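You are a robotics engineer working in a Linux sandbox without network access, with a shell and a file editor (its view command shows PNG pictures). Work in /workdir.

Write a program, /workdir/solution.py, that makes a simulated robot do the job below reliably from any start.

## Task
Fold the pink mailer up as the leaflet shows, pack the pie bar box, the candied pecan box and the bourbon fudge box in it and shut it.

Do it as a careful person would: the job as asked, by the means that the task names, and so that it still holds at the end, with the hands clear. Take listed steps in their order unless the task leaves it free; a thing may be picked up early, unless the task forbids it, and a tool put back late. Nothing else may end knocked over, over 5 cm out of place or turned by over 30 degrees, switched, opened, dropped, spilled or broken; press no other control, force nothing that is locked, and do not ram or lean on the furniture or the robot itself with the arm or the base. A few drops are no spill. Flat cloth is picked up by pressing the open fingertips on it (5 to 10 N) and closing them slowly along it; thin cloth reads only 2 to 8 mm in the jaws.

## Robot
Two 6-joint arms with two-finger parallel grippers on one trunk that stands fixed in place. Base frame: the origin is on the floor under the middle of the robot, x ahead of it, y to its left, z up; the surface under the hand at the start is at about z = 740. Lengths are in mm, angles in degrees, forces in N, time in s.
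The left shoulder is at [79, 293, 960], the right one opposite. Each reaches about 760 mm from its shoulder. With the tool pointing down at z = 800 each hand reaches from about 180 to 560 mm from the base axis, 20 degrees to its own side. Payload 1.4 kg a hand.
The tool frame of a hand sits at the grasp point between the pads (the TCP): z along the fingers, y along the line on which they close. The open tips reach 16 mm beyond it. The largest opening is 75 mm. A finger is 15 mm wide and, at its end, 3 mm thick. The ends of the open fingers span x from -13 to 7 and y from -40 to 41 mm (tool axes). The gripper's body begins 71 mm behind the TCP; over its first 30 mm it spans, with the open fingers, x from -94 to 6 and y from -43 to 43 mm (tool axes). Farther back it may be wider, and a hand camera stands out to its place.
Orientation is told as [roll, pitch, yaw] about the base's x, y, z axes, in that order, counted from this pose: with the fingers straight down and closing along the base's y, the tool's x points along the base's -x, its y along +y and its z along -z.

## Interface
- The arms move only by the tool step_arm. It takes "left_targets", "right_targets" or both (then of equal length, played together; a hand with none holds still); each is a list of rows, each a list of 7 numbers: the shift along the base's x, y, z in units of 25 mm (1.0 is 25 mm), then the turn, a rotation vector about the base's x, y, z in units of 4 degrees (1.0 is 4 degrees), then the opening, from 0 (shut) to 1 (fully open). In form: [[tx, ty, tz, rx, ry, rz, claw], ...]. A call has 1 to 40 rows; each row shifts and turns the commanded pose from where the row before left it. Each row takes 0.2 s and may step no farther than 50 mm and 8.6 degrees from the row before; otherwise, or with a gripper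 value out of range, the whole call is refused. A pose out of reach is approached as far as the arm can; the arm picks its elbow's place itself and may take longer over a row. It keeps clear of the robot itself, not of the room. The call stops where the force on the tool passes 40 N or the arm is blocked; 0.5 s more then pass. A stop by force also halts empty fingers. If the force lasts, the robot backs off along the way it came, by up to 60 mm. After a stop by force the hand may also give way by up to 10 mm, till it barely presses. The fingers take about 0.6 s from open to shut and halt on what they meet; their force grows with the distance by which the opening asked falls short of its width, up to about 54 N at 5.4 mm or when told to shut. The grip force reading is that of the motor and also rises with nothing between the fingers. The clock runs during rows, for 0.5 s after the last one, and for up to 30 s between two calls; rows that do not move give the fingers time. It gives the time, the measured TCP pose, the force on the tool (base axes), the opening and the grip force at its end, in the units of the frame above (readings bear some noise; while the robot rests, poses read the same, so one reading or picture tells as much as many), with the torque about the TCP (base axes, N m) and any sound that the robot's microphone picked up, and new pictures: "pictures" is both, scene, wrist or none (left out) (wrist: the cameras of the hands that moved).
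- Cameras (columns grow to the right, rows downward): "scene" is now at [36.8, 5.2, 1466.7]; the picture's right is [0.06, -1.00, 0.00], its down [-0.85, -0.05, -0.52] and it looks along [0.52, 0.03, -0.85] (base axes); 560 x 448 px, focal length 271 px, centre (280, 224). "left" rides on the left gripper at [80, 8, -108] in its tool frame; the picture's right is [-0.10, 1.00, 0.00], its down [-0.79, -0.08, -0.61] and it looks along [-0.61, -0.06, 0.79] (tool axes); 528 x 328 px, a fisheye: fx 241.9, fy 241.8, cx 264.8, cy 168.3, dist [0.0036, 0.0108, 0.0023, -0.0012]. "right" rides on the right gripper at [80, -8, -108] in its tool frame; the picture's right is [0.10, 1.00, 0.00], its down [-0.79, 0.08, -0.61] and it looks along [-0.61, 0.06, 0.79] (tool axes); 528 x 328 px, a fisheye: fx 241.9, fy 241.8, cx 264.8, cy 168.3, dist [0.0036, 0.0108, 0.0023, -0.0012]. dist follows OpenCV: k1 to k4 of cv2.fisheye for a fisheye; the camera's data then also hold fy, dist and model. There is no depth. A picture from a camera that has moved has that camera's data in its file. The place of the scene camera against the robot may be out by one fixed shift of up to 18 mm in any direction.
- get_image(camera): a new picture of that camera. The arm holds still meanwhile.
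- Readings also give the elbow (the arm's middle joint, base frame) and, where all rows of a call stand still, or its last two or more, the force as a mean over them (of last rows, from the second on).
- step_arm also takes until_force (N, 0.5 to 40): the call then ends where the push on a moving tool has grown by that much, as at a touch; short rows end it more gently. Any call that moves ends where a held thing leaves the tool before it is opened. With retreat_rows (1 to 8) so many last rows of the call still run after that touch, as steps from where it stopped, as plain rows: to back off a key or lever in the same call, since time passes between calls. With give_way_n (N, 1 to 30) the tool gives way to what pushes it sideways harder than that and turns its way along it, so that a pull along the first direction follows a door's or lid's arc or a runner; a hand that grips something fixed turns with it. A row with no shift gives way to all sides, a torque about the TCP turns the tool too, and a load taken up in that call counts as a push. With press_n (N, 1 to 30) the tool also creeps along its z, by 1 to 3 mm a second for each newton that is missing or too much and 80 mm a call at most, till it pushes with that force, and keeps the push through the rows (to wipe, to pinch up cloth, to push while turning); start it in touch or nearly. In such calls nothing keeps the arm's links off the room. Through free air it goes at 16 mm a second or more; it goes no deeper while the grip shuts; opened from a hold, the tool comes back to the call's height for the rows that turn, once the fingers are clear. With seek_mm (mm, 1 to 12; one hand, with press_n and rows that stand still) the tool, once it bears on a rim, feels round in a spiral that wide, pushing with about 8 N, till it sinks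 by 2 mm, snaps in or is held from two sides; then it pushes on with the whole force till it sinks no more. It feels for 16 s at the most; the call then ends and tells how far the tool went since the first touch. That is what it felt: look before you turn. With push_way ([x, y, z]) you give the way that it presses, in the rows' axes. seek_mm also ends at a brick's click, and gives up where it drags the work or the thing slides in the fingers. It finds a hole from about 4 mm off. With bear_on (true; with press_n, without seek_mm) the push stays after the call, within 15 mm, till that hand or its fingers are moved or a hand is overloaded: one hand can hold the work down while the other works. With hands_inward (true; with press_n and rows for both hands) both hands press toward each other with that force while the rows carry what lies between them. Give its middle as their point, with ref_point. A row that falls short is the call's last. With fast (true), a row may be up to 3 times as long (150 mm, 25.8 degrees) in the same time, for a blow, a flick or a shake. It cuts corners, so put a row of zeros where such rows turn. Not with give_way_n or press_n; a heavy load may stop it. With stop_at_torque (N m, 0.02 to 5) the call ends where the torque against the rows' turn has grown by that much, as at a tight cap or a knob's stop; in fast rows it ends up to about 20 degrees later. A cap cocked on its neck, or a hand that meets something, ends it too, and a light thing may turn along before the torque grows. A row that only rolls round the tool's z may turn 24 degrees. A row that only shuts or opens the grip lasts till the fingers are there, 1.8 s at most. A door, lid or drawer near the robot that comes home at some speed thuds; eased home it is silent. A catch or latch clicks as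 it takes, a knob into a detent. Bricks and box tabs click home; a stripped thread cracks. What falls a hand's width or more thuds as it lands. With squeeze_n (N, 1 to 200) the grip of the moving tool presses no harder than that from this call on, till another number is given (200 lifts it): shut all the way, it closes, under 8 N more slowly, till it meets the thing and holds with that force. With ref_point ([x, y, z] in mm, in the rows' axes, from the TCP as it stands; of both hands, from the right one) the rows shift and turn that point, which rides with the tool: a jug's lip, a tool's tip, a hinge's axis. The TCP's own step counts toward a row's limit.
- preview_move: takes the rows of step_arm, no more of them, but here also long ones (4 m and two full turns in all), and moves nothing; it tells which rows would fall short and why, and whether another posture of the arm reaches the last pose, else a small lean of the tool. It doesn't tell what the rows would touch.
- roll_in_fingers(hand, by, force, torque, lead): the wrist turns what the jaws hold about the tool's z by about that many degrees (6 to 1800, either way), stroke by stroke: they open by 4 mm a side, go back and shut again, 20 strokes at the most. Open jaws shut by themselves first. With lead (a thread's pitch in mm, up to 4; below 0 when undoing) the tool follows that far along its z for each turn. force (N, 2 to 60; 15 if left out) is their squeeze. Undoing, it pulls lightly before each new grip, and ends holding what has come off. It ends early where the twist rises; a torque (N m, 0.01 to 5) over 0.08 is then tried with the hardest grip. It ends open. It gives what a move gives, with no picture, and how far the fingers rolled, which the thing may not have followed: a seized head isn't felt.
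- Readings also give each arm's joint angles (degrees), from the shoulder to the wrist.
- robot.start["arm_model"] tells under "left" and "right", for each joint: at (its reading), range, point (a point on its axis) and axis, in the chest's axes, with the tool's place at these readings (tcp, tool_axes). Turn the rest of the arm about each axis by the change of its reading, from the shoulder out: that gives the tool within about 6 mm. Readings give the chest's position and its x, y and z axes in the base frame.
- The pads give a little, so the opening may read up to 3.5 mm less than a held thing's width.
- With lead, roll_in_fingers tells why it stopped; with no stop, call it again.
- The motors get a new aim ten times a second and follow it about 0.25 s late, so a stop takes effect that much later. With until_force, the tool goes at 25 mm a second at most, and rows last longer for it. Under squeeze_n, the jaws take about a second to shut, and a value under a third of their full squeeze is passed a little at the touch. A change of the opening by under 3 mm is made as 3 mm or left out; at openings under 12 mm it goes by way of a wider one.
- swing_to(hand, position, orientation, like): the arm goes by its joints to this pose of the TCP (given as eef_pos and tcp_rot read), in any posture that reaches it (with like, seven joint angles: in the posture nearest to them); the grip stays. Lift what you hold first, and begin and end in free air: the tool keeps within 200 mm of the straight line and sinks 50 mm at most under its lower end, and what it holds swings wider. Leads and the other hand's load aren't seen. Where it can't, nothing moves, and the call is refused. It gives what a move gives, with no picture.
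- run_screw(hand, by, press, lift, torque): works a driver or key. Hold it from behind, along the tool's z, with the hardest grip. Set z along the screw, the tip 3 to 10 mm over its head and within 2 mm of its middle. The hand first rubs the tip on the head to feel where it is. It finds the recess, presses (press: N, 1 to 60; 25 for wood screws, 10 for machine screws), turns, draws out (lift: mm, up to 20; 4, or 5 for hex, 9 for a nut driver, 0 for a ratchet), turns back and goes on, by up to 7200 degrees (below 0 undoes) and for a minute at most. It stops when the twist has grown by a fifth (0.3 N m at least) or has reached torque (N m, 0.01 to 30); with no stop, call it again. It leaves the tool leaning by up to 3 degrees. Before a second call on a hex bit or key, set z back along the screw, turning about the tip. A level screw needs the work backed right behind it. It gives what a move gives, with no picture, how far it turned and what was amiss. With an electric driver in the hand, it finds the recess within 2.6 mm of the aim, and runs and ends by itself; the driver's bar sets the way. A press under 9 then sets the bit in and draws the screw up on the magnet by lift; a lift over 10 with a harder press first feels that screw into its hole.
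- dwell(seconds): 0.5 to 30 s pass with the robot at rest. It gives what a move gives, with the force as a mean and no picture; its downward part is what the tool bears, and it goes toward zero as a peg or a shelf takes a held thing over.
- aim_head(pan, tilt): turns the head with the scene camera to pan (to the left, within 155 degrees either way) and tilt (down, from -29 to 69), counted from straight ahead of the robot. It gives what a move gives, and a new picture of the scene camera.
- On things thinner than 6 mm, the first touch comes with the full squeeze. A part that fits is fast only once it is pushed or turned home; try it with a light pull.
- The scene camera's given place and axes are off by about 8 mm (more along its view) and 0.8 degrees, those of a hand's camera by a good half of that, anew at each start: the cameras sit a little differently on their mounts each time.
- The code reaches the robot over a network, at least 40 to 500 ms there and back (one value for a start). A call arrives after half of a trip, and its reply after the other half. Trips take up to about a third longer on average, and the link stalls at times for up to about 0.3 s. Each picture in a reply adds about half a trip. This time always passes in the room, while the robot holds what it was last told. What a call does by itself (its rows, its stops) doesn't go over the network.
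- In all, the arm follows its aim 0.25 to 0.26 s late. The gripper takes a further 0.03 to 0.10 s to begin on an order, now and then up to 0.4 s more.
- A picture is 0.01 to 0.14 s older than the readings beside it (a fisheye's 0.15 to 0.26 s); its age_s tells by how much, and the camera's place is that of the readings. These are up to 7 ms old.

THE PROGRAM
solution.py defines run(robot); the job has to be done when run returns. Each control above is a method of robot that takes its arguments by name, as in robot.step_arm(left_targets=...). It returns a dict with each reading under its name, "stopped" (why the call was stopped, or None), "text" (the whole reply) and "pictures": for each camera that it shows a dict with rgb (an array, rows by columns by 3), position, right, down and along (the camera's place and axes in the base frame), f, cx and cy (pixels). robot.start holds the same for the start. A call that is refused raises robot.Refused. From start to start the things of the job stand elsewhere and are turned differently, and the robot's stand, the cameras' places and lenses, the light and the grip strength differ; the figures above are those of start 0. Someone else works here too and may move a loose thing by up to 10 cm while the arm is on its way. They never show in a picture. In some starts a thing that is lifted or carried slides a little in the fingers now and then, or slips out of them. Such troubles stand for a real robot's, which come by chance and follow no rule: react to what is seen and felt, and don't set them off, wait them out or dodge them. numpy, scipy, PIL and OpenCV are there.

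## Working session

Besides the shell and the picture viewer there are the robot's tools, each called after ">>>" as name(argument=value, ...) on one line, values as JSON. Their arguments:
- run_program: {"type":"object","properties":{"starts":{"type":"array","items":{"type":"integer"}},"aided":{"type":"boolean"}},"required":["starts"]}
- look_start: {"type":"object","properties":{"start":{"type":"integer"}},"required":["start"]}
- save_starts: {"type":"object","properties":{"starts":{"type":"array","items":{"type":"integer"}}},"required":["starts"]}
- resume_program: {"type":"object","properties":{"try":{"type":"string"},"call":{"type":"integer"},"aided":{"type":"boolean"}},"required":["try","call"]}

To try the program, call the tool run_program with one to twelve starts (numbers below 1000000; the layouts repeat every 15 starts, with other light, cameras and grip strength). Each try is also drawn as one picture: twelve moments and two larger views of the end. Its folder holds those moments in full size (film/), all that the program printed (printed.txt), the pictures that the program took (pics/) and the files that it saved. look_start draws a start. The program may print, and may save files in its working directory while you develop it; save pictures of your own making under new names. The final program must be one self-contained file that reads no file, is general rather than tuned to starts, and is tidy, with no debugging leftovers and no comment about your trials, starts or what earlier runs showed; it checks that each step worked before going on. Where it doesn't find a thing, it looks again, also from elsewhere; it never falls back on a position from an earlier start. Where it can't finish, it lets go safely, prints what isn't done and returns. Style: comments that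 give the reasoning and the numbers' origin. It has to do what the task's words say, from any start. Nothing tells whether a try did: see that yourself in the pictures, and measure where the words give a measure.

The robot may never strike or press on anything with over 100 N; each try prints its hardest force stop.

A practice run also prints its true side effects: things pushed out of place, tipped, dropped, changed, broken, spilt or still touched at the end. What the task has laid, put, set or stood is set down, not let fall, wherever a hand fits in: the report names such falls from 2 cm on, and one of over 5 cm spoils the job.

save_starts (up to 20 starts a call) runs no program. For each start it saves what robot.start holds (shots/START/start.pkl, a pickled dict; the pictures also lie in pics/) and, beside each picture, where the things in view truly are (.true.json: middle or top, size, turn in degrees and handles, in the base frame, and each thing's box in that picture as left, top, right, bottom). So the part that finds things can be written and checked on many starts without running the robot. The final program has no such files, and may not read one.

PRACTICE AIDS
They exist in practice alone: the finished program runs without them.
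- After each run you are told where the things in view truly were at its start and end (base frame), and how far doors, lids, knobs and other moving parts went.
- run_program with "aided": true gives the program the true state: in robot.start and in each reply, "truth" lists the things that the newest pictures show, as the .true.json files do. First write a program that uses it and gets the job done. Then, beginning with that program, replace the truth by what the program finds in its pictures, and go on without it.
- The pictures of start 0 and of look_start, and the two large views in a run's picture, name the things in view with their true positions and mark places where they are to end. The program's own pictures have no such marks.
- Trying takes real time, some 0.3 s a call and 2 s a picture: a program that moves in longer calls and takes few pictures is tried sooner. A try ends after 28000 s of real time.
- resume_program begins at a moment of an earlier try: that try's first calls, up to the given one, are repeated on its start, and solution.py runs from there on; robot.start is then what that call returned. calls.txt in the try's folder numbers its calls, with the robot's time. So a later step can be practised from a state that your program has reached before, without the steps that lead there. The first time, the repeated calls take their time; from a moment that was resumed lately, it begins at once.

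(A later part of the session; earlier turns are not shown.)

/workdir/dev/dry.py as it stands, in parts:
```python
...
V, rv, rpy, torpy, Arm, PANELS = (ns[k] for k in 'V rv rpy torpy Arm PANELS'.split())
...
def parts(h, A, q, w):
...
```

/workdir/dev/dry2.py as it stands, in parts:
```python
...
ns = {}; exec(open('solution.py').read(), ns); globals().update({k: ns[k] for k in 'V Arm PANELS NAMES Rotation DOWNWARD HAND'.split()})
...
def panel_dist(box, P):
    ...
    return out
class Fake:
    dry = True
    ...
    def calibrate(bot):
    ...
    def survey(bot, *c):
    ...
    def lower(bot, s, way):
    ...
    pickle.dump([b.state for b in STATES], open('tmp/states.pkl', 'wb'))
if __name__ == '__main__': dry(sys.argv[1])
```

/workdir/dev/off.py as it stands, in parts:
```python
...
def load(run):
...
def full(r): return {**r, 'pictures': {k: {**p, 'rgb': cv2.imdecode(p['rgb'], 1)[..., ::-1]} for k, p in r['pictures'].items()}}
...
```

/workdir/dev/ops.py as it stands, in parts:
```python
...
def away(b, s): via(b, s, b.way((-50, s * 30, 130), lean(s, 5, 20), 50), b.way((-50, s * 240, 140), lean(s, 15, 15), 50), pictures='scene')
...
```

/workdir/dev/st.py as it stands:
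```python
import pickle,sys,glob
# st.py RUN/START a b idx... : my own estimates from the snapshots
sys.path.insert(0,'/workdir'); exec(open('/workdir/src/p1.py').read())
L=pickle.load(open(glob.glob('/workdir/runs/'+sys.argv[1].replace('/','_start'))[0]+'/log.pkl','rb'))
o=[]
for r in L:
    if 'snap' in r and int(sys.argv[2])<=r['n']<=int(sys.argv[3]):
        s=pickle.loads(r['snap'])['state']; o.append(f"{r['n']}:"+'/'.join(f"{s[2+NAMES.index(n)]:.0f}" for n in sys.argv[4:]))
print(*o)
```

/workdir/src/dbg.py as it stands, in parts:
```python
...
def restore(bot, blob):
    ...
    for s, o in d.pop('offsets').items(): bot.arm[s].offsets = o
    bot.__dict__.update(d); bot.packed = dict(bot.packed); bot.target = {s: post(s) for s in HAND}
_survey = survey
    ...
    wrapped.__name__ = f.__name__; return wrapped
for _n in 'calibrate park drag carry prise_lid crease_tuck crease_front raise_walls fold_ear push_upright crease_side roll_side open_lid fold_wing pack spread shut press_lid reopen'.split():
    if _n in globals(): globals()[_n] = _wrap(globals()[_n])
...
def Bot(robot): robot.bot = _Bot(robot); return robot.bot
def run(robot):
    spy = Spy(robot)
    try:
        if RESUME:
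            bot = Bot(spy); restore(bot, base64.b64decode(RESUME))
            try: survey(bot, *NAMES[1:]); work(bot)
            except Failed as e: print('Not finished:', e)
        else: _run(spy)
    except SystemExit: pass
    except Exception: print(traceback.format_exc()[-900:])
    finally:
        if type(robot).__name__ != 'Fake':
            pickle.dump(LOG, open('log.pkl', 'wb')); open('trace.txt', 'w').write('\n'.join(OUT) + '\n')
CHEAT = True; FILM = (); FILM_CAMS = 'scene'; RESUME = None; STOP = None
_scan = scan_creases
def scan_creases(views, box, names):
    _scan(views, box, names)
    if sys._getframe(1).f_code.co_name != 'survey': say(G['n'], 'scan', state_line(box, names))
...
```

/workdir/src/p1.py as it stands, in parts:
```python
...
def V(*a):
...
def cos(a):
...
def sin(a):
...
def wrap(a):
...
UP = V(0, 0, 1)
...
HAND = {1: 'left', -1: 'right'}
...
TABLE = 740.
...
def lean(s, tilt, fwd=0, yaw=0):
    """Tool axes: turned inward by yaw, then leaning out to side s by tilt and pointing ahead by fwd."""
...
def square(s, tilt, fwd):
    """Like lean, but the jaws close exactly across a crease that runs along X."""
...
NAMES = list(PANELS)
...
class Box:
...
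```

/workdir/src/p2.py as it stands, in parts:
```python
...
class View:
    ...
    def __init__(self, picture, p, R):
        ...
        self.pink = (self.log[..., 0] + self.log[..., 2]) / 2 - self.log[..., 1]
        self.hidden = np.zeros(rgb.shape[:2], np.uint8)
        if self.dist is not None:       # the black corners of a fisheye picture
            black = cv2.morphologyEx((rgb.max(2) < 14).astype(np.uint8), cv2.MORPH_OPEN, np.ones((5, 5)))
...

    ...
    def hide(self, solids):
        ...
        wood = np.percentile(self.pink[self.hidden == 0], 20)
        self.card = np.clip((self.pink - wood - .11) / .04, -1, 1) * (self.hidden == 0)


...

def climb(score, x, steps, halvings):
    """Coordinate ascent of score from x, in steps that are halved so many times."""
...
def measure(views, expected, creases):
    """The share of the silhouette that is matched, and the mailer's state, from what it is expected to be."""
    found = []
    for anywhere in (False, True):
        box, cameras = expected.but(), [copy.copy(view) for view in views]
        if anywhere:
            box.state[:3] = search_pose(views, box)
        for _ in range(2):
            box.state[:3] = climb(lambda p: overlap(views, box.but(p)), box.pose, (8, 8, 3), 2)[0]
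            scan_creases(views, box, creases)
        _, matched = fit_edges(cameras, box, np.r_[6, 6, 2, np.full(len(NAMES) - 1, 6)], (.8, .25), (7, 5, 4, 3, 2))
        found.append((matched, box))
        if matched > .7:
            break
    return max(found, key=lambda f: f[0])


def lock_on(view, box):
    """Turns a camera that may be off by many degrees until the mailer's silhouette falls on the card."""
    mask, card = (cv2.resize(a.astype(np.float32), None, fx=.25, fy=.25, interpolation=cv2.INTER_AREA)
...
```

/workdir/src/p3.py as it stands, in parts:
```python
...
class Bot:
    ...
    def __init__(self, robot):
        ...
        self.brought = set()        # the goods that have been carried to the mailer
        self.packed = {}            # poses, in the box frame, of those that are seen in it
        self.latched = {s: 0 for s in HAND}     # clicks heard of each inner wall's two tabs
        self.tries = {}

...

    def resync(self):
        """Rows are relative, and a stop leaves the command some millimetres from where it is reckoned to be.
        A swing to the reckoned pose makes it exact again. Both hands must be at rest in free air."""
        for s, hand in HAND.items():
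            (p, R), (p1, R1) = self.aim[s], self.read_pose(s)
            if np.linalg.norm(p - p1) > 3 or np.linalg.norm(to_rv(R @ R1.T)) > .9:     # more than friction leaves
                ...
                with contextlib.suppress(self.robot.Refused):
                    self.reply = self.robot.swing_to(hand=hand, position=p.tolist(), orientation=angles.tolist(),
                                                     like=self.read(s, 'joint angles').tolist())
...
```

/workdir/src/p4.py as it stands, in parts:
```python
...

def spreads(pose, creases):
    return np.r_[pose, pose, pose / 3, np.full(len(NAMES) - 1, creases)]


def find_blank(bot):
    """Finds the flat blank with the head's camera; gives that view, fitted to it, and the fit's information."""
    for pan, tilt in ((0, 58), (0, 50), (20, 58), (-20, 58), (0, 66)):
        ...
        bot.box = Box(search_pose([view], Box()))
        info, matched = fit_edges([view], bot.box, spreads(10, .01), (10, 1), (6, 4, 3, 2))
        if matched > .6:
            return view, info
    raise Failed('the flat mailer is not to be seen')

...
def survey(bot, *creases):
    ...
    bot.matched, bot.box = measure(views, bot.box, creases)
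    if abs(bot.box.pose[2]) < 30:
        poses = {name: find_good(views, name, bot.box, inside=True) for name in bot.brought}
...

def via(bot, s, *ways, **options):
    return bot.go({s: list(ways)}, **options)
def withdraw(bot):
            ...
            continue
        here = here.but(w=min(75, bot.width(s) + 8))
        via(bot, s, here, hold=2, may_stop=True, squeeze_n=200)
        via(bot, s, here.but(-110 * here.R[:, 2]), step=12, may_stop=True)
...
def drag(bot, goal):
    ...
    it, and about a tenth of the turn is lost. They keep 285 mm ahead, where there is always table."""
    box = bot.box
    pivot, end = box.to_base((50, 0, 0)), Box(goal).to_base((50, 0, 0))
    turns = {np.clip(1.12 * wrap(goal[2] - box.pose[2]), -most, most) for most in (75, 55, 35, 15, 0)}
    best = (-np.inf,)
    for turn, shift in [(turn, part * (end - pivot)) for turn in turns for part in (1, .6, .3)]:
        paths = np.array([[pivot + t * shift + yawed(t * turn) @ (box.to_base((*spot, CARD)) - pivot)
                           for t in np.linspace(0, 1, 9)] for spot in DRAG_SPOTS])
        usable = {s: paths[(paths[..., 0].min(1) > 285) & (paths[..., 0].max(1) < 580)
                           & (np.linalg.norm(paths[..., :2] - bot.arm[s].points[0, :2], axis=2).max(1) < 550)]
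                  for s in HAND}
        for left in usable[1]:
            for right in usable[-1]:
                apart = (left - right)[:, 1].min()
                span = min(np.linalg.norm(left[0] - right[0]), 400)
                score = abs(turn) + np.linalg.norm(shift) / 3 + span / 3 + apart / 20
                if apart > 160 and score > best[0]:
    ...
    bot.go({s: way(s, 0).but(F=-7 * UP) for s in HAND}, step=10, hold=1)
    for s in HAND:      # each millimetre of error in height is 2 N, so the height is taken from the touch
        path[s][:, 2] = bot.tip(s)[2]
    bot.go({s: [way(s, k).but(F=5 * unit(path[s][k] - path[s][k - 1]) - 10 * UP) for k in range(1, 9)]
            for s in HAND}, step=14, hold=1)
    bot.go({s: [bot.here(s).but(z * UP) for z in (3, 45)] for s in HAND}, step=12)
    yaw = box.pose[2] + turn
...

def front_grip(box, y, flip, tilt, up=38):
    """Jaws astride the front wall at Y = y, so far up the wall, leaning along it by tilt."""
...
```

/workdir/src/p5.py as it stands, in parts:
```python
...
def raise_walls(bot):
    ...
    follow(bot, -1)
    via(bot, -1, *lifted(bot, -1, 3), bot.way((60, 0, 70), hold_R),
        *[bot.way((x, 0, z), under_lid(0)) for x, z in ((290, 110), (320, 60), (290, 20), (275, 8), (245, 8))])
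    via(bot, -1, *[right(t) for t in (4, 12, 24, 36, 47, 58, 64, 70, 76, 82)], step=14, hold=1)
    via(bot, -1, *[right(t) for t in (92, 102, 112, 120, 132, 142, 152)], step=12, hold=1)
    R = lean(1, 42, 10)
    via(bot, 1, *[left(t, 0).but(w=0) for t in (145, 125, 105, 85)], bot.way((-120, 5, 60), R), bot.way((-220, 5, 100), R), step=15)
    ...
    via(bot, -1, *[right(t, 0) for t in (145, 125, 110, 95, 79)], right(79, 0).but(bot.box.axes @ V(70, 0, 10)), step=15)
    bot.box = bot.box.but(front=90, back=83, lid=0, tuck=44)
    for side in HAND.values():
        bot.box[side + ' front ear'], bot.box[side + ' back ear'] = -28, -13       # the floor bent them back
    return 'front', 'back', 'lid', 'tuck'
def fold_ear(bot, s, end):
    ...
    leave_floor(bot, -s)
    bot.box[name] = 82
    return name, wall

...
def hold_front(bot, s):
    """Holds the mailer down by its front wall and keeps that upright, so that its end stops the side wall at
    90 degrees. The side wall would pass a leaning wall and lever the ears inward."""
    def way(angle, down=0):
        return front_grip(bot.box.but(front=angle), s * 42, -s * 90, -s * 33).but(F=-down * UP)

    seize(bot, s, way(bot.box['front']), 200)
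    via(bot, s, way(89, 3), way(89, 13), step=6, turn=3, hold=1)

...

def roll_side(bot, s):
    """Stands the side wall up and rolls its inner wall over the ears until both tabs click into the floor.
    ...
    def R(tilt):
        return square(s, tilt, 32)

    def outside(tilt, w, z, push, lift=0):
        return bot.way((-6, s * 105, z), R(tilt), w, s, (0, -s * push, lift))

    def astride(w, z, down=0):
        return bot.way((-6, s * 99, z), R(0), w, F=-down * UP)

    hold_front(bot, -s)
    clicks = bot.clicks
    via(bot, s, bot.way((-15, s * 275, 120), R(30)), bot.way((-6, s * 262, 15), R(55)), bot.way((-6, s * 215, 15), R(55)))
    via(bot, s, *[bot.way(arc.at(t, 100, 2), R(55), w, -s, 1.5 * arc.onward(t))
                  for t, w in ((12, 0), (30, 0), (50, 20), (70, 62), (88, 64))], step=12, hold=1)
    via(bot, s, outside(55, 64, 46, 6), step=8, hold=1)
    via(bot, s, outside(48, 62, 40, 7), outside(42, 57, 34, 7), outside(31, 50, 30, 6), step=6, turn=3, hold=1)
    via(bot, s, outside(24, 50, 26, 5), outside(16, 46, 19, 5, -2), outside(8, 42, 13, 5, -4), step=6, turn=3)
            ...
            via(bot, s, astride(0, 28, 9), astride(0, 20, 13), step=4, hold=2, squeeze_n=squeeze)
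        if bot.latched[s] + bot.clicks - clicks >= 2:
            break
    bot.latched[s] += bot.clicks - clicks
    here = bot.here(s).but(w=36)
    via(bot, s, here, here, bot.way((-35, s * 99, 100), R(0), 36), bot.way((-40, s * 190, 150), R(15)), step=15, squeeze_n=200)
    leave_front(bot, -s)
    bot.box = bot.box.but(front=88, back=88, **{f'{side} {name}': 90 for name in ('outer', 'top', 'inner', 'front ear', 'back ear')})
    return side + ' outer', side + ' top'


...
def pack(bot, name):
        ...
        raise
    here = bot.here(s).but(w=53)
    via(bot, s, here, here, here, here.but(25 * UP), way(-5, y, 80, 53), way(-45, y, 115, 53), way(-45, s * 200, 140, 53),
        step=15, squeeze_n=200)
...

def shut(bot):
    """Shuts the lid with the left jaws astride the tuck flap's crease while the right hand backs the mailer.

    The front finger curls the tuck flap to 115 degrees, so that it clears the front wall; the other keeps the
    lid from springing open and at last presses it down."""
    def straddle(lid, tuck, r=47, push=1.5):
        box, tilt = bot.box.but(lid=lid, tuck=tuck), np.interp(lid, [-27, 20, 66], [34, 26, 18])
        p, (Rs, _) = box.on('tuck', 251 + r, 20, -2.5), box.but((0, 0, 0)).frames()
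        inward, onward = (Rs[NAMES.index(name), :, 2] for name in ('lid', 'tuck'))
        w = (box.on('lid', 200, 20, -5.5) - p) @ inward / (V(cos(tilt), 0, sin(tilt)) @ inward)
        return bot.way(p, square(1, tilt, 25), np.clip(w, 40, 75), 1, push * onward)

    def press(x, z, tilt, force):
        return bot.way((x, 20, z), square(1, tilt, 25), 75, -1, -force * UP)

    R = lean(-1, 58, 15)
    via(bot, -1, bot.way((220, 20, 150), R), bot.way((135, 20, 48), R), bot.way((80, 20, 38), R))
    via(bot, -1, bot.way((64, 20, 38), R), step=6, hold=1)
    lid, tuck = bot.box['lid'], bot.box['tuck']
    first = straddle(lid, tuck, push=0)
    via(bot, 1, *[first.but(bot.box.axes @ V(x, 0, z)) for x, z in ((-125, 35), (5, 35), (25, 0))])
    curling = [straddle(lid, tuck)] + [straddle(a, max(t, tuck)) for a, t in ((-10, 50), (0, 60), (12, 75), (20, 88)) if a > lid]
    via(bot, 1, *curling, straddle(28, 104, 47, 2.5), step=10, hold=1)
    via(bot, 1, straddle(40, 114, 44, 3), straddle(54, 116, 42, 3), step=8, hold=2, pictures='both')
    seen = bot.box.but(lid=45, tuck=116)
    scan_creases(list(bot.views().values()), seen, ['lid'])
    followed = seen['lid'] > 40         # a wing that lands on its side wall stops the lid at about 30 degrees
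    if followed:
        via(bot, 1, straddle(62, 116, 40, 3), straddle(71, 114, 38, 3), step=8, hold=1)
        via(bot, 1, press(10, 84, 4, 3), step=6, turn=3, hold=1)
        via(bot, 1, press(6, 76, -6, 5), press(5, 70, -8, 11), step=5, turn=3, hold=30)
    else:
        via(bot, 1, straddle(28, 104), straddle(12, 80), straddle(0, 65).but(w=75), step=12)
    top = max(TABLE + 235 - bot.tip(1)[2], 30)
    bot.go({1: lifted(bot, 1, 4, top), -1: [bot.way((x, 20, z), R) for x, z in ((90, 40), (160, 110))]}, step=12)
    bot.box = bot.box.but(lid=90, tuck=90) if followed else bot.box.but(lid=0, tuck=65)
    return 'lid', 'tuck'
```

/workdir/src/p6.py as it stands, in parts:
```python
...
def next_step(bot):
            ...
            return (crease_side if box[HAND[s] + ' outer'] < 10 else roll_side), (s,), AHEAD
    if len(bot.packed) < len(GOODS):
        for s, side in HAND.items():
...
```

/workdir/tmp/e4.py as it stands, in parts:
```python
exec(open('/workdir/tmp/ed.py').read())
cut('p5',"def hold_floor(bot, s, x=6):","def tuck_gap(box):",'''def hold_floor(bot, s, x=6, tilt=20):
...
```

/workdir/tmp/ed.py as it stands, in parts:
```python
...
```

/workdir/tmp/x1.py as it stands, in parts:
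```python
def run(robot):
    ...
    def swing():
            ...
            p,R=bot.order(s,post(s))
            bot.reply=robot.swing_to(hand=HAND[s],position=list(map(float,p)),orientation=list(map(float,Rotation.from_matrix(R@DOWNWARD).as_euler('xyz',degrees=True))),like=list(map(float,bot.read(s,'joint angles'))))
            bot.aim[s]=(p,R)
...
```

```bash
cd /workdir; python3 - <<'P'
exec(open('/workdir/tmp/ed.py').read())
# vision: overexposed pixels
sub('p2',"        self.hidden = np.zeros(rgb.shape[:2], np.uint8)\n","        self.glare = (rgb[..., 0] > 246) & (rgb[..., 2] > 215)      # overexposed card is as white as a wall\n        self.hidden = np.zeros(rgb.shape[:2], np.uint8)\n")
sub('p2',"np.clip((self.pink - wood - .11) / .04, -1, 1) * (self.hidden == 0)","np.clip((self.pink - wood - .11) / .04, self.glare - np.float32(1), 1) * (self.hidden == 0)")
cut('p2',"    found = []\n    for anywhere in (False, True):","def lock_on",'''    found = []
    for names, anywhere in ((creases, False), (NAMES[1:], False), (creases, True)):
        box, cameras = expected.but(), [copy.copy(view) for view in views]
        if anywhere:
            box.state[:3] = search_pose(views, box)
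        for _ in range(2):
            box.state[:3] = climb(lambda p: overlap(views, box.but(p)), box.pose, (8, 8, 3), 2)[0]
            scan_creases(views, box, names)
        _, matched = fit_edges(cameras, box, spreads(6, 6), (.8, .25), (7, 5, 4, 3, 2))
        if not found or matched > found[0] + .03:
            found = matched, box
        if found[0] > .78:
            break
    return found


''')
cut('p4',"def spreads(pose, creases):","def find_blank","")
sub('p2',"def climb(score","def spreads(pose, creases):\n    return np.r_[pose, pose, pose / 3, np.full(len(NAMES) - 1, creases)]\n\n\ndef climb(score")
# resync of one hand
sub('p3','''    def resync(self):''','''    def resync(self, *sides):''')
sub('p3','''Both hands must be at rest in free air."""
        for s, hand in HAND.items():
''','''These hands must be at rest in free air."""
        for s in sides:
''')
sub('p3',"swing_to(hand=hand,","swing_to(hand=HAND[s],")
sub('p3',"        self.latched = {s: 0 for s in HAND}     # clicks heard of each inner wall's two tabs\n","        self.latched = set()        # the sides whose tabs were heard to click\n")
sub('p3',"        self.packed = {}            # poses, in the box frame, of those that are seen in it\n","        self.packed = {}            # poses, in the box frame, of those that lie in it\n")
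cut('p4',"    if abs(bot.box.pose[2]) < 30:","def via(",'''    bot.resync(*HAND)
    if abs(bot.box.pose[2]) < 30 and bot.box['lid'] < 5:       # the cameras see into the mailer
        for name in sorted(bot.brought):
            pose = find_good(views, name, bot.box, inside=True)
            if pose is not None:
                bot.packed[name] = V(*bot.box.from_base(V(*pose[:2], TABLE))[:2], wrap(2 * (pose[2] - bot.box.pose[2])) / 2)
            elif name in bot.packed:
                locate_goods(bot, [name])
                if name in bot.goods:
                    del bot.packed[name]


''')
sub('p4','''        here = here.but(w=min(75, bot.width(s) + 8))
''','''        if here.w == 0 and holds_good(bot, s):
            lower(bot, s, here.but((TABLE + 10 - here.p[2]) * UP))
        here = bot.here(s).but(w=min(75, bot.width(s) + 8))
''')
sub('p4','''    find_blank(bot)
    midline''','''    for s in HAND:
        bot.arm[s].offsets = np.zeros(6)
    bot.mount = {s: np.zeros(6) for s in bot.mount}
    find_blank(bot)
    midline''')
sub('p4','''    """Finds the flat blank with the head's camera; gives that view, fitted to it, and the fit's information."""''','''    """Finds the flat blank with the head's camera, turning the head if need be."""''')
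sub('p4',"        info, matched = fit_edges([view], bot.box, spreads(10, .01), (10, 1), (6, 4, 3, 2))\n        if matched > .6:\n            return view, info\n","        if fit_edges([view], bot.box, spreads(10, .01), (10, 1), (6, 4, 3, 2))[1] > .6:\n            return\n")
# raise_walls
sub('p5','''    via(bot, -1, *lifted(bot, -1, 3), bot.way((60, 0, 70), hold_R),
        *[bot.way((x, 0, z), under_lid(0)) for x, z in ((290, 110), (320, 60), (290, 20), (275, 8), (245, 8))])
''','''    via(bot, -1, *lifted(bot, -1, 3), bot.way((60, 0, 70), hold_R),
        *[bot.way((x, 0, z), under_lid(0)) for x, z in ((290, 110), (320, 60))], hold=2)
    bot.resync(-1)
    via(bot, -1, *[bot.way((x, 0, z), under_lid(0)) for x, z in ((290, 20), (275, 8), (245, 8))])
''')
sub('p5',"= -28, -13       # the floor","= -33, -22       # the floor")
sub('p5',"bot.box.but(front=90, back=83, lid=0, tuck=44)","bot.box.but(front=92, back=90, lid=0, tuck=48)")
sub('p5',"way(89, 3), way(89, 13)","way(91, 3), way(91, 13)")
sub('p5','''def roll_side(bot, s):''','''def right_back_wall(bot, s):
    """Draws the back ear down to the floor, which brings its wall upright. Folding the ears has left the wall
    leaning, and the ear then stands so high that the inner wall cannot roll over it."""
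    R, ear = square(s, 0, 42), HAND[s] + ' back ear'
    start = bot.way(bot.box.on(ear, 108, s * 134, 0), R, 34)
    end = bot.way(bot.box.but(back=90).on(ear, 100, s * 134, 0), R, F=-5 * UP)
    clear = start.but(-90 * start.R[:, 2])
    via(bot, s, clear, start, step=20)
    via(bot, s, start.but(w=0), hold=4, squeeze_n=10)
    via(bot, s, end, step=5, hold=8)
    here = bot.here(s).but(w=34)
    via(bot, s, here, here, clear, squeeze_n=200)


def roll_side(bot, s):''')
sub('p5','''    clicks = bot.clicks
    via(bot, s, bot.way((-15''','''    if bot.box['back'] < 86:
        right_back_wall(bot, s)
    clicks = bot.clicks
    via(bot, s, bot.way((-15''')
sub('p5','''    via(bot, s, outside(55, 64, 46, 6), step=8, hold=1)
''','''    set_side(55, 38, 72)        # as the wall would spring back
    via(bot, s, outside(55, 64, 46, 6), step=8, hold=1)
''')
sub('p5','''    hold_front(bot, -s)
    if bot.box['back']''','''    def set_side(outer, top, inner):
        angles = {'outer': outer, 'top': top, 'inner': inner, 'front ear': 90, 'back ear': 90}
        bot.box = bot.box.but(front=89, back=87, **{f'{side} {name}': a for name, a in angles.items()})

    hold_front(bot, -s)
    if bot.box['back']''')
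cut('p5',"        if bot.latched[s] + bot.clicks - clicks >= 2:","    here = bot.here(s).but(w=36)",'''        if bot.clicks - clicks >= 2:
            break
    if bot.clicks > clicks:
        bot.latched.add(s)
        set_side(90, 83, 97)
''')
sub('p5','''    bot.box = bot.box.but(front=88, back=88, **{f'{side} {name}': 90 for name in ('outer', 'top', 'inner', 'front ear', 'back ear')})
    return side + ' outer', side + ' top'
''','''    return side + ' outer',
''')
sub('p5','''    here = bot.here(s).but(w=53)
''','''    bot.packed[name] = V(3, y, 0)
    here = bot.here(s).but(w=53)
''')
cut('p5','def shut(bot):',None,'''def shut(bot):
    """Shuts the lid with the left jaws astride the tuck flap's crease while the right hand backs the mailer.

    The front finger curls the tuck flap to 115 degrees, where it meets the wings and clears the front wall; the
    other finger bears on the lid. Then the jaws turn with the lid until the flap is behind the front wall. They
    stay narrow: if the flap's edge came to bear on the finger's face, the lid would jam."""
    def straddle(lid, tuck, r=44, push=2, onward=0):
        box, tilt = bot.box.but(lid=lid, tuck=tuck), np.interp(lid, [-27, 20, 45, 70], [34, 26, 22, 36])
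        p, (Rs, _) = box.on('tuck', 251 + r, 20, -2.5), box.but((0, 0, 0)).frames()
        shutting, curling = (Rs[NAMES.index(name), :, 2] for name in ('lid', 'tuck'))
        w = (box.on('lid', 200, 20, -4) - p) @ shutting / (V(cos(tilt), 0, sin(tilt)) @ shutting)
        return bot.way(p, square(1, tilt, 25), np.clip(w, 40, 75), 1, push * curling + onward * shutting)

    def press(lid, tilt, w, force):
        return bot.way(bot.box.but(lid=lid).on('lid', 205, 20, -2.5), square(1, tilt, 25), w, -1, -force * UP)

    R = lean(-1, 58, 15)
    via(bot, -1, bot.way((220, 20, 150), R), bot.way((135, 20, 48), R), bot.way((80, 20, 38), R))
    via(bot, -1, bot.way((64, 20, 38), R), step=6, hold=1)
    lid, tuck = bot.box['lid'], bot.box['tuck']
    first = straddle(lid, tuck, push=0)
    wide = first.but(w=min(75, first.w + 16))
    via(bot, 1, *[wide.but(bot.box.axes @ V(x, 0, z)) for x, z in ((-125, 35), (-5, 35), (5, 0))])
    curl = [straddle(a, max(t, tuck)) for a, t in ((-10, 50), (0, 60), (12, 75), (20, 88)) if a > lid]
    via(bot, 1, straddle(lid, tuck), *curl, straddle(max(lid, 28), 104), step=10, hold=1)
    via(bot, 1, straddle(40, 114, 41, 2.5, 1), straddle(50, 116, 39, 2.5, 2), step=8, hold=2, pictures='both')
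    seen = bot.box.but(lid=45, tuck=116)
    scan_creases(list(bot.views().values()), seen, ['lid'])
    followed = seen['lid'] > 37         # a wing that lands on its side wall stops the lid at about 30 degrees
    if followed:
        via(bot, 1, straddle(60, 116, 37, 2.5, 3), straddle(69, 116, 36, 2.5, 3), step=8, turn=3, hold=1)
        via(bot, 1, press(72, 22, 46, 3), press(76, 6, 58, 4), step=6, turn=3, hold=1)
        via(bot, 1, press(83, -5, 60, 5), press(90, -10, 60, 10), step=5, turn=3, hold=30)
    else:
        via(bot, 1, straddle(28, 104), straddle(12, 80), straddle(0, 65).but(w=75), step=12)
    top = max(TABLE + 235 - bot.tip(1)[2], 30)
    bot.go({1: lifted(bot, 1, 4, top), -1: [bot.way((x, 20, z), R) for x, z in ((90, 40), (160, 110))]}, step=12)
    bot.box = bot.box.but(lid=90, tuck=90) if followed else bot.box.but(lid=12, tuck=62)
    return 'lid', 'tuck'
''')
cut('p6',"    box = bot.box\n    if box['front'] < 45","    if len(bot.packed) < len(GOODS):",'''    box = bot.box
    flat_sides = [s for s, side in HAND.items() if box[side + ' outer'] < 35]       # a raised one hides its ears
    if len(flat_sides) == 2 and min(box['front'], box['back']) < 45:
        if box['tuck'] < 30:
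            return (prise_lid if tuck_gap(box) < 8 else crease_tuck), (), ACROSS
        return (crease_front if box['front'] < 9 else raise_walls), (), ACROSS
    for s in flat_sides:
        for end, wall in ((-1, 'front'), (1, 'back')):
            if box[f'{HAND[s]} {wall} ear'] < 55:
                return fold_ear, (s, end), AHEAD
    for s in (-1, 1):
        outer = box[HAND[s] + ' outer']
        if outer < (75 if s in bot.latched else 85):        # unlatched, a side wall springs back to about 55 degrees
            return (crease_side if outer < 10 else roll_side), (s,), AHEAD
''')
cut('p6',"def run(robot):",None,'''def run(robot):
    bot = Bot(robot)
    try:
        for attempts_left in (2, 1, 0):
            try:
                calibrate(bot)
                break
            except Failed:
                if not attempts_left:
                    raise
        clear_table(bot)
        survey(bot)
        work(bot)
    except Failed as reason:
        withdraw(bot)
        print('Not finished:', reason)
''')
sub('dbg',"bot.packed = dict(bot.packed);","bot.packed = dict(bot.packed); bot.latched = bot.latched if isinstance(bot.latched, set) else {s for s, n in bot.latched.items() if n};")
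P
./mk "" && python3 dev/dry2.py 4 2>&1 | tail -40 | cut -c1-200
```

```text
  ! let_go:1082 l wrist-tu 0@2 /6
  ! seize:1074 l wrist-tu 0@2 /5
  ! let_go:1082 l wrist-tu 0@2 /6
  ! hold:1131 r finger-fr 0@1; r body-fr 2@1 /2
  ! hold:1132 r body-fr 0@1 /3
  ! leave_floor:1157 r finger-fr 0@0; r body-fr 0@1 /12
  ! hold:1131 r wrist-tu 0@1 /2
  ! fold_ear:1296 l body-Lwi 0@18; l body-Lfe 0@18 /22
  ! leave_floor:1157 r wrist-tu 1@0 /12
  ! hold:1131 l finger-fr 0@1; l body-fr 2@1 /2
  ! hold:1132 l body-fr 0@1 /3
  ! leave_floor:1157 l finger-fr 0@0; l body-fr 0@1 /12
  ! hold:1131 l wrist-tu 0@1 /2
  ! fold_ear:1296 r body-Rwi 0@18; r body-Rfe 0@18 /22
  ! leave_floor:1157 l wrist-tu 1@0 /12
  ! seize:1074 r wrist-tu 0@2 /5
  ! let_go:1082 r wrist-tu 0@0 /6
  ! seize:1074 l wrist-tu 0@4 /5
  ! roll_side:1380 r body-Rto 3@8; r body-Rin 0@8; r wrist-tu 7@8 /9
  ! roll_side:1385 r wrist-tu 5@2; r body-Rfe 4@2 /4
  ! roll_side:1387 r wrist-tu 3@2 /4
  ! roll_side:1390 r wrist-tu 3@4; r body-Rin 0@4 /7
  ! leave_front:1332 l wrist-tu 1@0 /1
  ! seize:1074 r wrist-tu 6@4 /5
  ! hold_front:1328 r wrist-tu 2@0 /3
  ! roll_side:1380 l body-Lto 3@8; l body-Lin 0@8 /9
  ! roll_side:1385 l wrist-tu 5@2; l body-Lfe 4@2 /4
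  ! roll_side:1387 l wrist-tu 3@1 /4
  ! roll_side:1390 l wrist-tu 3@3; l body-Lin 0@3 /6
  ! leave_front:1332 r wrist-tu 1@0 /1
  ! hold:1132 r body-fr 6@1 /3
  ! fold_wing:1429 l body-Lwi 0@13 /15
  ! hold:1132 l body-fr 6@1 /3
  ! fold_wing:1429 r body-Rwi 0@13 /15
  ! open_lid:1406 ARMS 23@16 /17
  ! open_lid:1407 ARMS 22@2; l body-tu 0@4; l body-Lwi 0@9; l body-li 0@9; l cam-tu 2@10; l cam-Lwi 7@12 /21
  ! open_lid:1408 l cam-tu 0@0 /13
  ! pack:1480 l body-Lwi 7@3 /25
  ! pack:1480 l body-Rwi 7@3 /29
time 774 calls 284
```

```bash
cd /workdir; sed -n '/def boxpts/,/NEAR = 12/p' dev/dry.py; cat > tmp/c1.py <<'P'
import sys,pickle,numpy as np
src=open('dev/dry2.py').read(); sys.argv=['x','4','q']; exec(src[:src.index('class Fake')])
st=pickle.load(open('shots/4/start.pkl','rb')); A={h:Arm(st,h) for h in ('left','right')}
Box=ns['Box']
def near(h,way,box):
    q,e=A[h].ik(way.tcp(),way.R,A[h].q0); P=parts(h,A[h],q,way.w); o=[]
    for k,Q in P.items():
        for pn,d in panel_dist(box,Q).items():
            if pn in('tuck','lid','left wing','right wing'): o.append(f'{k}-{pn} {d:.0f}')
    W=box.from_base(P['wrist']); T=box.on('tuck',308,0,0); 
    print(h,e.round(),o,'wrist maxX',W[W[:,0].argmax()].round(),'tuck tip',T.round())
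if __name__=='__main__':
  for tuck in (44,57):
    box=Box((435,0,0)).but(front=91,back=90,tuck=tuck)
    for s in (1,-1):
        for y,t in ((42,33),(50,42)): near(HAND[s],ns['front_grip'](box,s*y,-s*90,-s*t),box)
P
python3 tmp/c1.py
```

```text
def boxpts(lo, hi, st=8):
    g = np.stack(np.meshgrid(*[np.linspace(a, b, max(2, int((b - a) / st) + 1)) for a, b in zip(lo, hi)], indexing='ij'), -1).reshape(-1, 3)
    return g[((g == lo) | (g == hi)).any(1)]
def cyl(a, b, r, st=9):
    a, b = V(*a), V(*b); d = (b - a) / np.linalg.norm(b - a); e = np.cross(d, [.3, .5, .8]); e /= np.linalg.norm(e); f = np.cross(d, e)
    t = np.linspace(0, 2 * np.pi, int(2 * np.pi * r / st), endpoint=False)
    ring = r * (np.cos(t)[:, None] * e + np.sin(t)[:, None] * f)
    return np.vstack([p + ring for p in np.linspace(a, b, max(2, int(np.linalg.norm(b - a) / st)))])
def finger(d0, d1):
    o = []
    for d in np.arange(d0, d1, 3.5):
        th = np.interp(d, [0, 25, 50, 70], [2, 12, 25, 27]); x0 = np.interp(d, [0, 50, 68], [-5, -55, -94])
        o += [(x, y, 16 - d) for x in np.linspace(x0, 8, int((8 - x0) / 4) + 2) for y in (0, th)] + [(x, y, 16 - d) for x in (x0, 8) for y in np.linspace(0, th, int(th / 4) + 2)]
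    return np.array(o)
FT, FM = finger(0, 18), finger(18, 70); CAR = boxpts((-94, 0, -66), (10, 27, -54), 5)
BODY = np.vstack([boxpts((-94, -43, -86), (10, 43, -56), 5), cyl((-44, 0, -86), (-44, 0, -190), 30, 5)])
def parts(h, A, q, w):
    p, R, pts, axs = A.fk(q); cy = 8 if h == 'left' else -8
    two = lambda P: np.vstack([P + (0, w / 2, 0), P * (1, -1, 1) - (0, w / 2, 0)])
    o = {'tip': two(FT), 'finger': two(FM), 'body': np.vstack([two(CAR), BODY]), 'cam': np.vstack([boxpts((70, cy - 14, -136), (102, cy + 14, -106), 5), cyl((-14, 0, -124), (75, cy, -122), 5, 5)])}
    o = {k: v @ R.T + p for k, v in o.items()}
    a = axs[4] * np.sign(axs[4] @ (pts[4] - pts[3])); c = pts[4] - a * ((pts[4] - pts[3]) @ a)
    o['wrist'] = np.vstack([cyl(c + 35 * a, c + 100 * a, 32), cyl(pts[3] - 40 * axs[3], pts[3] + 40 * axs[3], 36), cyl(pts[3], c + 50 * a, 25)])
    o['arm'] = cyl(pts[2], pts[3], 38, 14)
    return o
NEAR = 12
left 0.0 ['wrist-tuck 0', 'arm-tuck 125'] wrist maxX [ 39.  77. 237.] tuck tip [ 24.   0. 229.]
left 0.0 ['wrist-tuck 7', 'arm-tuck 133'] wrist maxX [ 40. 115. 223.] tuck tip [ 24.   0. 229.]
right 0.0 ['wrist-tuck 1', 'arm-tuck 125'] wrist maxX [ 39. -76. 235.] tuck tip [ 24.   0. 229.]
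right 0.0 ['wrist-tuck 8', 'arm-tuck 132'] wrist maxX [  40. -116.  224.] tuck tip [ 24.   0. 229.]
left 0.0 ['body-tuck 62', 'wrist-tuck 0', 'arm-tuck 128'] wrist maxX [ 39.  77. 237.] tuck tip [ 16.   0. 219.]
left 0.0 ['wrist-tuck 1', 'arm-tuck 132'] wrist maxX [ 40. 115. 223.] tuck tip [ 16.   0. 219.]
right 0.0 ['body-tuck 62', 'wrist-tuck 1', 'arm-tuck 128'] wrist maxX [ 39. -76. 235.] tuck tip [ 16.   0. 219.]
right 0.0 ['wrist-tuck 1', 'arm-tuck 134'] wrist maxX [  40. -116.  224.] tuck tip [ 16.   0. 219.]
```

```bash
cd /workdir; ./m.py 081/10 191s 199s c=2 crop=130,110,430,330 f=1.3; cat >> tmp/c1.py <<'P'
  print()
  box=Box((435,0,0)).but(front=91,back=90,tuck=52)
  for y,t in ((42,42),(42,46),(46,46),(42,50)):
    way=ns['front_grip'](box,y,-90,-t); q,e=A['left'].ik(way.tcp(),way.R,A['left'].q0); P=parts('left',A['left'],q,3)
    from scipy.spatial import cKDTree
    T=np.vstack([ns['outlines'](box)[NAMES.index(n)] for n in ('tuck','left wing')]); E=box.to_base([(x,yy,67) for x in range(-64,0,3) for yy in (95,100,104)])
    print(y,t,'tuck',cKDTree(T).query(P['wrist'])[0].min().round(),'side',cKDTree(E).query(np.vstack([P['finger'],P['body']]))[0].min().round(),'camZ',(P['cam'][:,2].min()-740).round(),A['left'].slack(way).round())
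P
python3 tmp/c1.py | tail -4
```

```text
42 42 tuck 4.0 side 14.0 camZ 62.0 41.0
42 46 tuck 4.0 side 10.0 camZ 51.0 39.0
46 46 tuck 6.0 side 7.0 camZ 51.0 38.0
42 50 tuck 11.0 side 6.0 camZ 40.0 36.0
```

View /workdir/tmp/a.png

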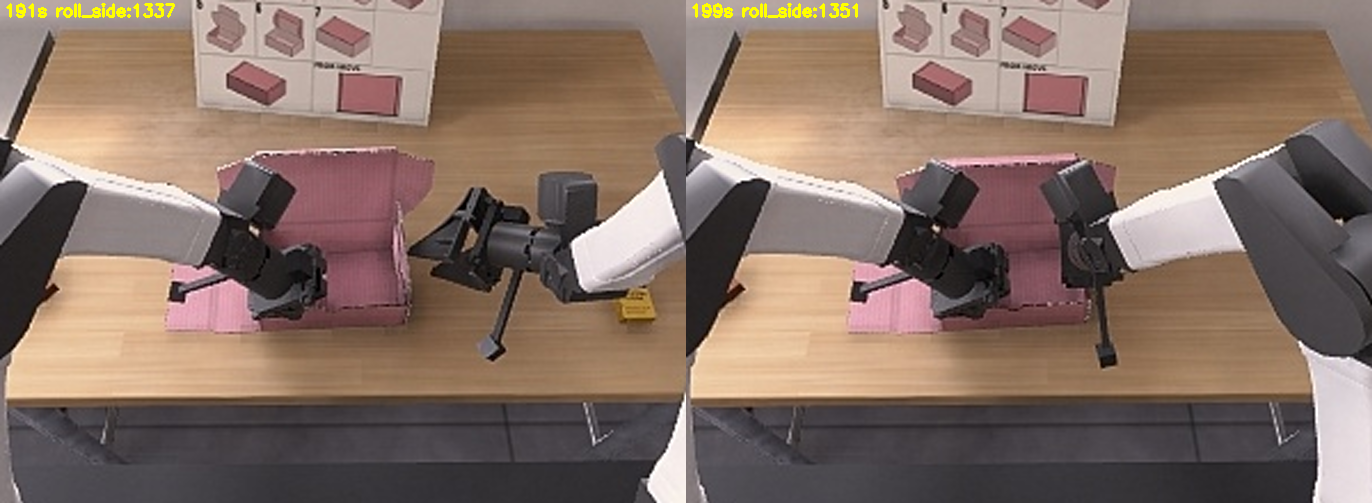

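```bash
cd /workdir; cat > tmp/c2.py <<'P'
exec(open('tmp/c1.py').read().split("if __name__")[0])
from scipy.spatial import cKDTree
box=Box((437,0,0)).but(front=91,back=90,tuck=52)
T=box.to_base([box.on('tuck',x,y,0) for x in range(251,309,4) for y in range(-87,88,4) if x<292 or abs(y)<80-(x-300)*2*(x>300)]+[box.on('left wing',x,y,0) for x in range(190,228,4) for y in range(92,146,4)]+[box.on('right wing',x,-y,0) for x in range(190,228,4) for y in range(92,146,4)])
def dist(h,way):
    q,e=A[h].ik(way.tcp(),way.R,A[h].q0); return parts(h,A[h],q,way.w)
for y,t,up in ((42,33,38),(52,46,44),(50,48,44),(56,44,46),(46,50,42)):
    way=ns['front_grip'](box,y,-90,-t,up); P=dist('left',way); E=box.to_base([(x,yy,67) for x in range(-64,0,3) for yy in (95,100,104)])
    print(y,t,up,'tuck',cKDTree(T).query(P['wrist'])[0].min().round(),'side',cKDTree(E).query(np.vstack([P['finger'],P['body']]))[0].min().round(),'camZ',(P['cam'][:,2].min()-740).round())
F=box.to_base([(-64,y,65) for y in range(-104,0,3)])
for x,fwd in ((-6,32),(-6,38),(-2,40)):
    o=[]
    for tilt,y,z,w in ((31,-84,52,50),(8,-85,15,42),(0,-99,13,9),(0,-99,33,9)):
        P=dist('right',ns['Way'](box.to_base((x,y,z)),ns['square'](-1,tilt,fwd),w)); o.append((int(cKDTree(T).query(P['wrist'])[0].min()),int(cKDTree(F).query(np.vstack([P['finger'],P['body']]))[0].min()),int(P['cam'][:,2].min()-740)))
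    print(x,fwd,o)
for x,fwd in ((30,42),(30,48)):
    P=dist('right',ns['Way'](box.to_base((x,-100,37)),ns['square'](-1,0,fwd),3)); print('ear',x,fwd,cKDTree(T).query(P['wrist'])[0].min().round(),cKDTree(T).query(P['body'])[0].min().round(),int(P['cam'][:,2].min()-740))
P
python3 tmp/c2.py
```

```text
42 33 38 tuck 2.0 side 22.0 camZ 86.0
52 46 44 tuck 12.0 side 7.0 camZ 57.0
50 48 44 tuck 15.0 side 7.0 camZ 52.0
56 44 46 tuck 12.0 side 7.0 camZ 65.0
46 50 42 tuck 16.0 side 6.0 camZ 44.0
-6 32 [(58, 34, 83), (2, 12, 61), (2, 12, 62), (3, 25, 82)]
-6 38 [(65, 29, 69), (14, 4, 45), (11, 4, 46), (17, 19, 66)]
-2 40 [(66, 29, 65), (17, 5, 40), (14, 5, 41), (19, 18, 61)]
ear 30 42 6.0 10.0 60
ear 30 48 19.0 22.0 43
```

```bash
cd /workdir; python3 - <<'P'
exec(open('/workdir/tmp/ed.py').read())
sub('p5','''The side wall would pass a leaning wall and lever the ears inward."""''','''The side wall would pass a leaning wall and lever the ears inward. The hand leans far out, or its
    wrist would push the tuck flap, and with it the back wall, away."""''')
sub('p5',"s * 42, -s * 90, -s * 33).but","s * 50, -s * 90, -s * 48, 44).but")
sub('p5',"square(s, 0, 42), HAND","square(s, 0, 46), HAND")
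sub('p5',"        return square(s, tilt, 32)\n","        return square(s, tilt, np.interp(tilt, [16, 31], [36, 32]))\n")
sub('p5',"bot.way((-35, s * 99, 100), R(0), 36), bot.way((-40, s * 190, 150), R(15))","bot.way((-45, s * 99, 100), R(0), 36), bot.way((-50, s * 190, 150), R(15))")
sub('dbg',"fold_ear push_upright","fold_ear")
P
./mk "CHEAT=False; FILM=('shut','roll_side','right_back_wall')" && python3 dev/dry2.py 4 2>&1 | tail -22 | cut -c1-200
```

```text
  ! hold:1131 l wrist-tu 0@1 /2
  ! fold_ear:1296 r body-Rwi 0@18; r body-Rfe 0@18 /22
  ! leave_floor:1157 l wrist-tu 1@0 /12
  ! seize:1074 r wrist-tu 0@2 /5
  ! let_go:1082 r wrist-tu 0@0 /6
  ! roll_side:1381 r body-Rto 0@8; r body-Rin 0@8; r body-Rfe 6@8 /9
  ! roll_side:1386 r body-Rfe 2@1; r body-fr 7@1 /3
  ! roll_side:1387 r body-Rfe 1@1 /8
  ! roll_side:1391 r body-Rin 0@3 /6
  ! roll_side:1381 l body-Lto 0@8; l body-Lin 0@8; l body-Lfe 6@8 /9
  ! roll_side:1386 l body-Lfe 2@2; l body-fr 7@2 /4
  ! roll_side:1387 l body-Lfe 1@1 /8
  ! roll_side:1391 l body-Lin 0@3 /7
  ! hold:1132 r body-fr 6@1 /3
  ! fold_wing:1430 l body-Lwi 0@13 /15
  ! hold:1132 l body-fr 6@1 /3
  ! fold_wing:1430 r body-Rwi 0@13 /15
  ! open_lid:1408 l body-tu 0@4; l body-Lwi 0@9; l body-li 0@9; l cam-tu 2@10; l cam-Lwi 7@12 /21
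  ! open_lid:1409 l cam-tu 0@0 /13
  ! pack:1481 l body-Lwi 7@3 /25
  ! pack:1481 l body-Rwi 7@3 /29
time 774 calls 284
```

```bash
cd /workdir; python3 - <<'P'
exec(open('/workdir/tmp/ed.py').read())
sub('p5',"    bot.box[name] = 82\n","    bot.box = bot.box.but(**{name: 85, wall: 80})\n")
sub('p5',"[16, 31], [36, 32]","[16, 31], [35, 32]")
sub('p5',"bot.way((-6, s * 105, z)","bot.way((-4, s * 105, z)")
sub('p5',"bot.way((-6, s * 99, z), R(0), w, F","bot.way((-4, s * 99, z), R(0), w, F")
P
./mk "CHEAT=False; FILM=('shut','roll_side','right_back_wall')" && python3 dev/dry2.py 4 2>&1 | grep -E 'right_back|REACH|lim|ARMS|time' | cut -c1-200
```

```text
  ! crease_tuck:1209 ARMS 27@11 /13
time 786 calls 288
```

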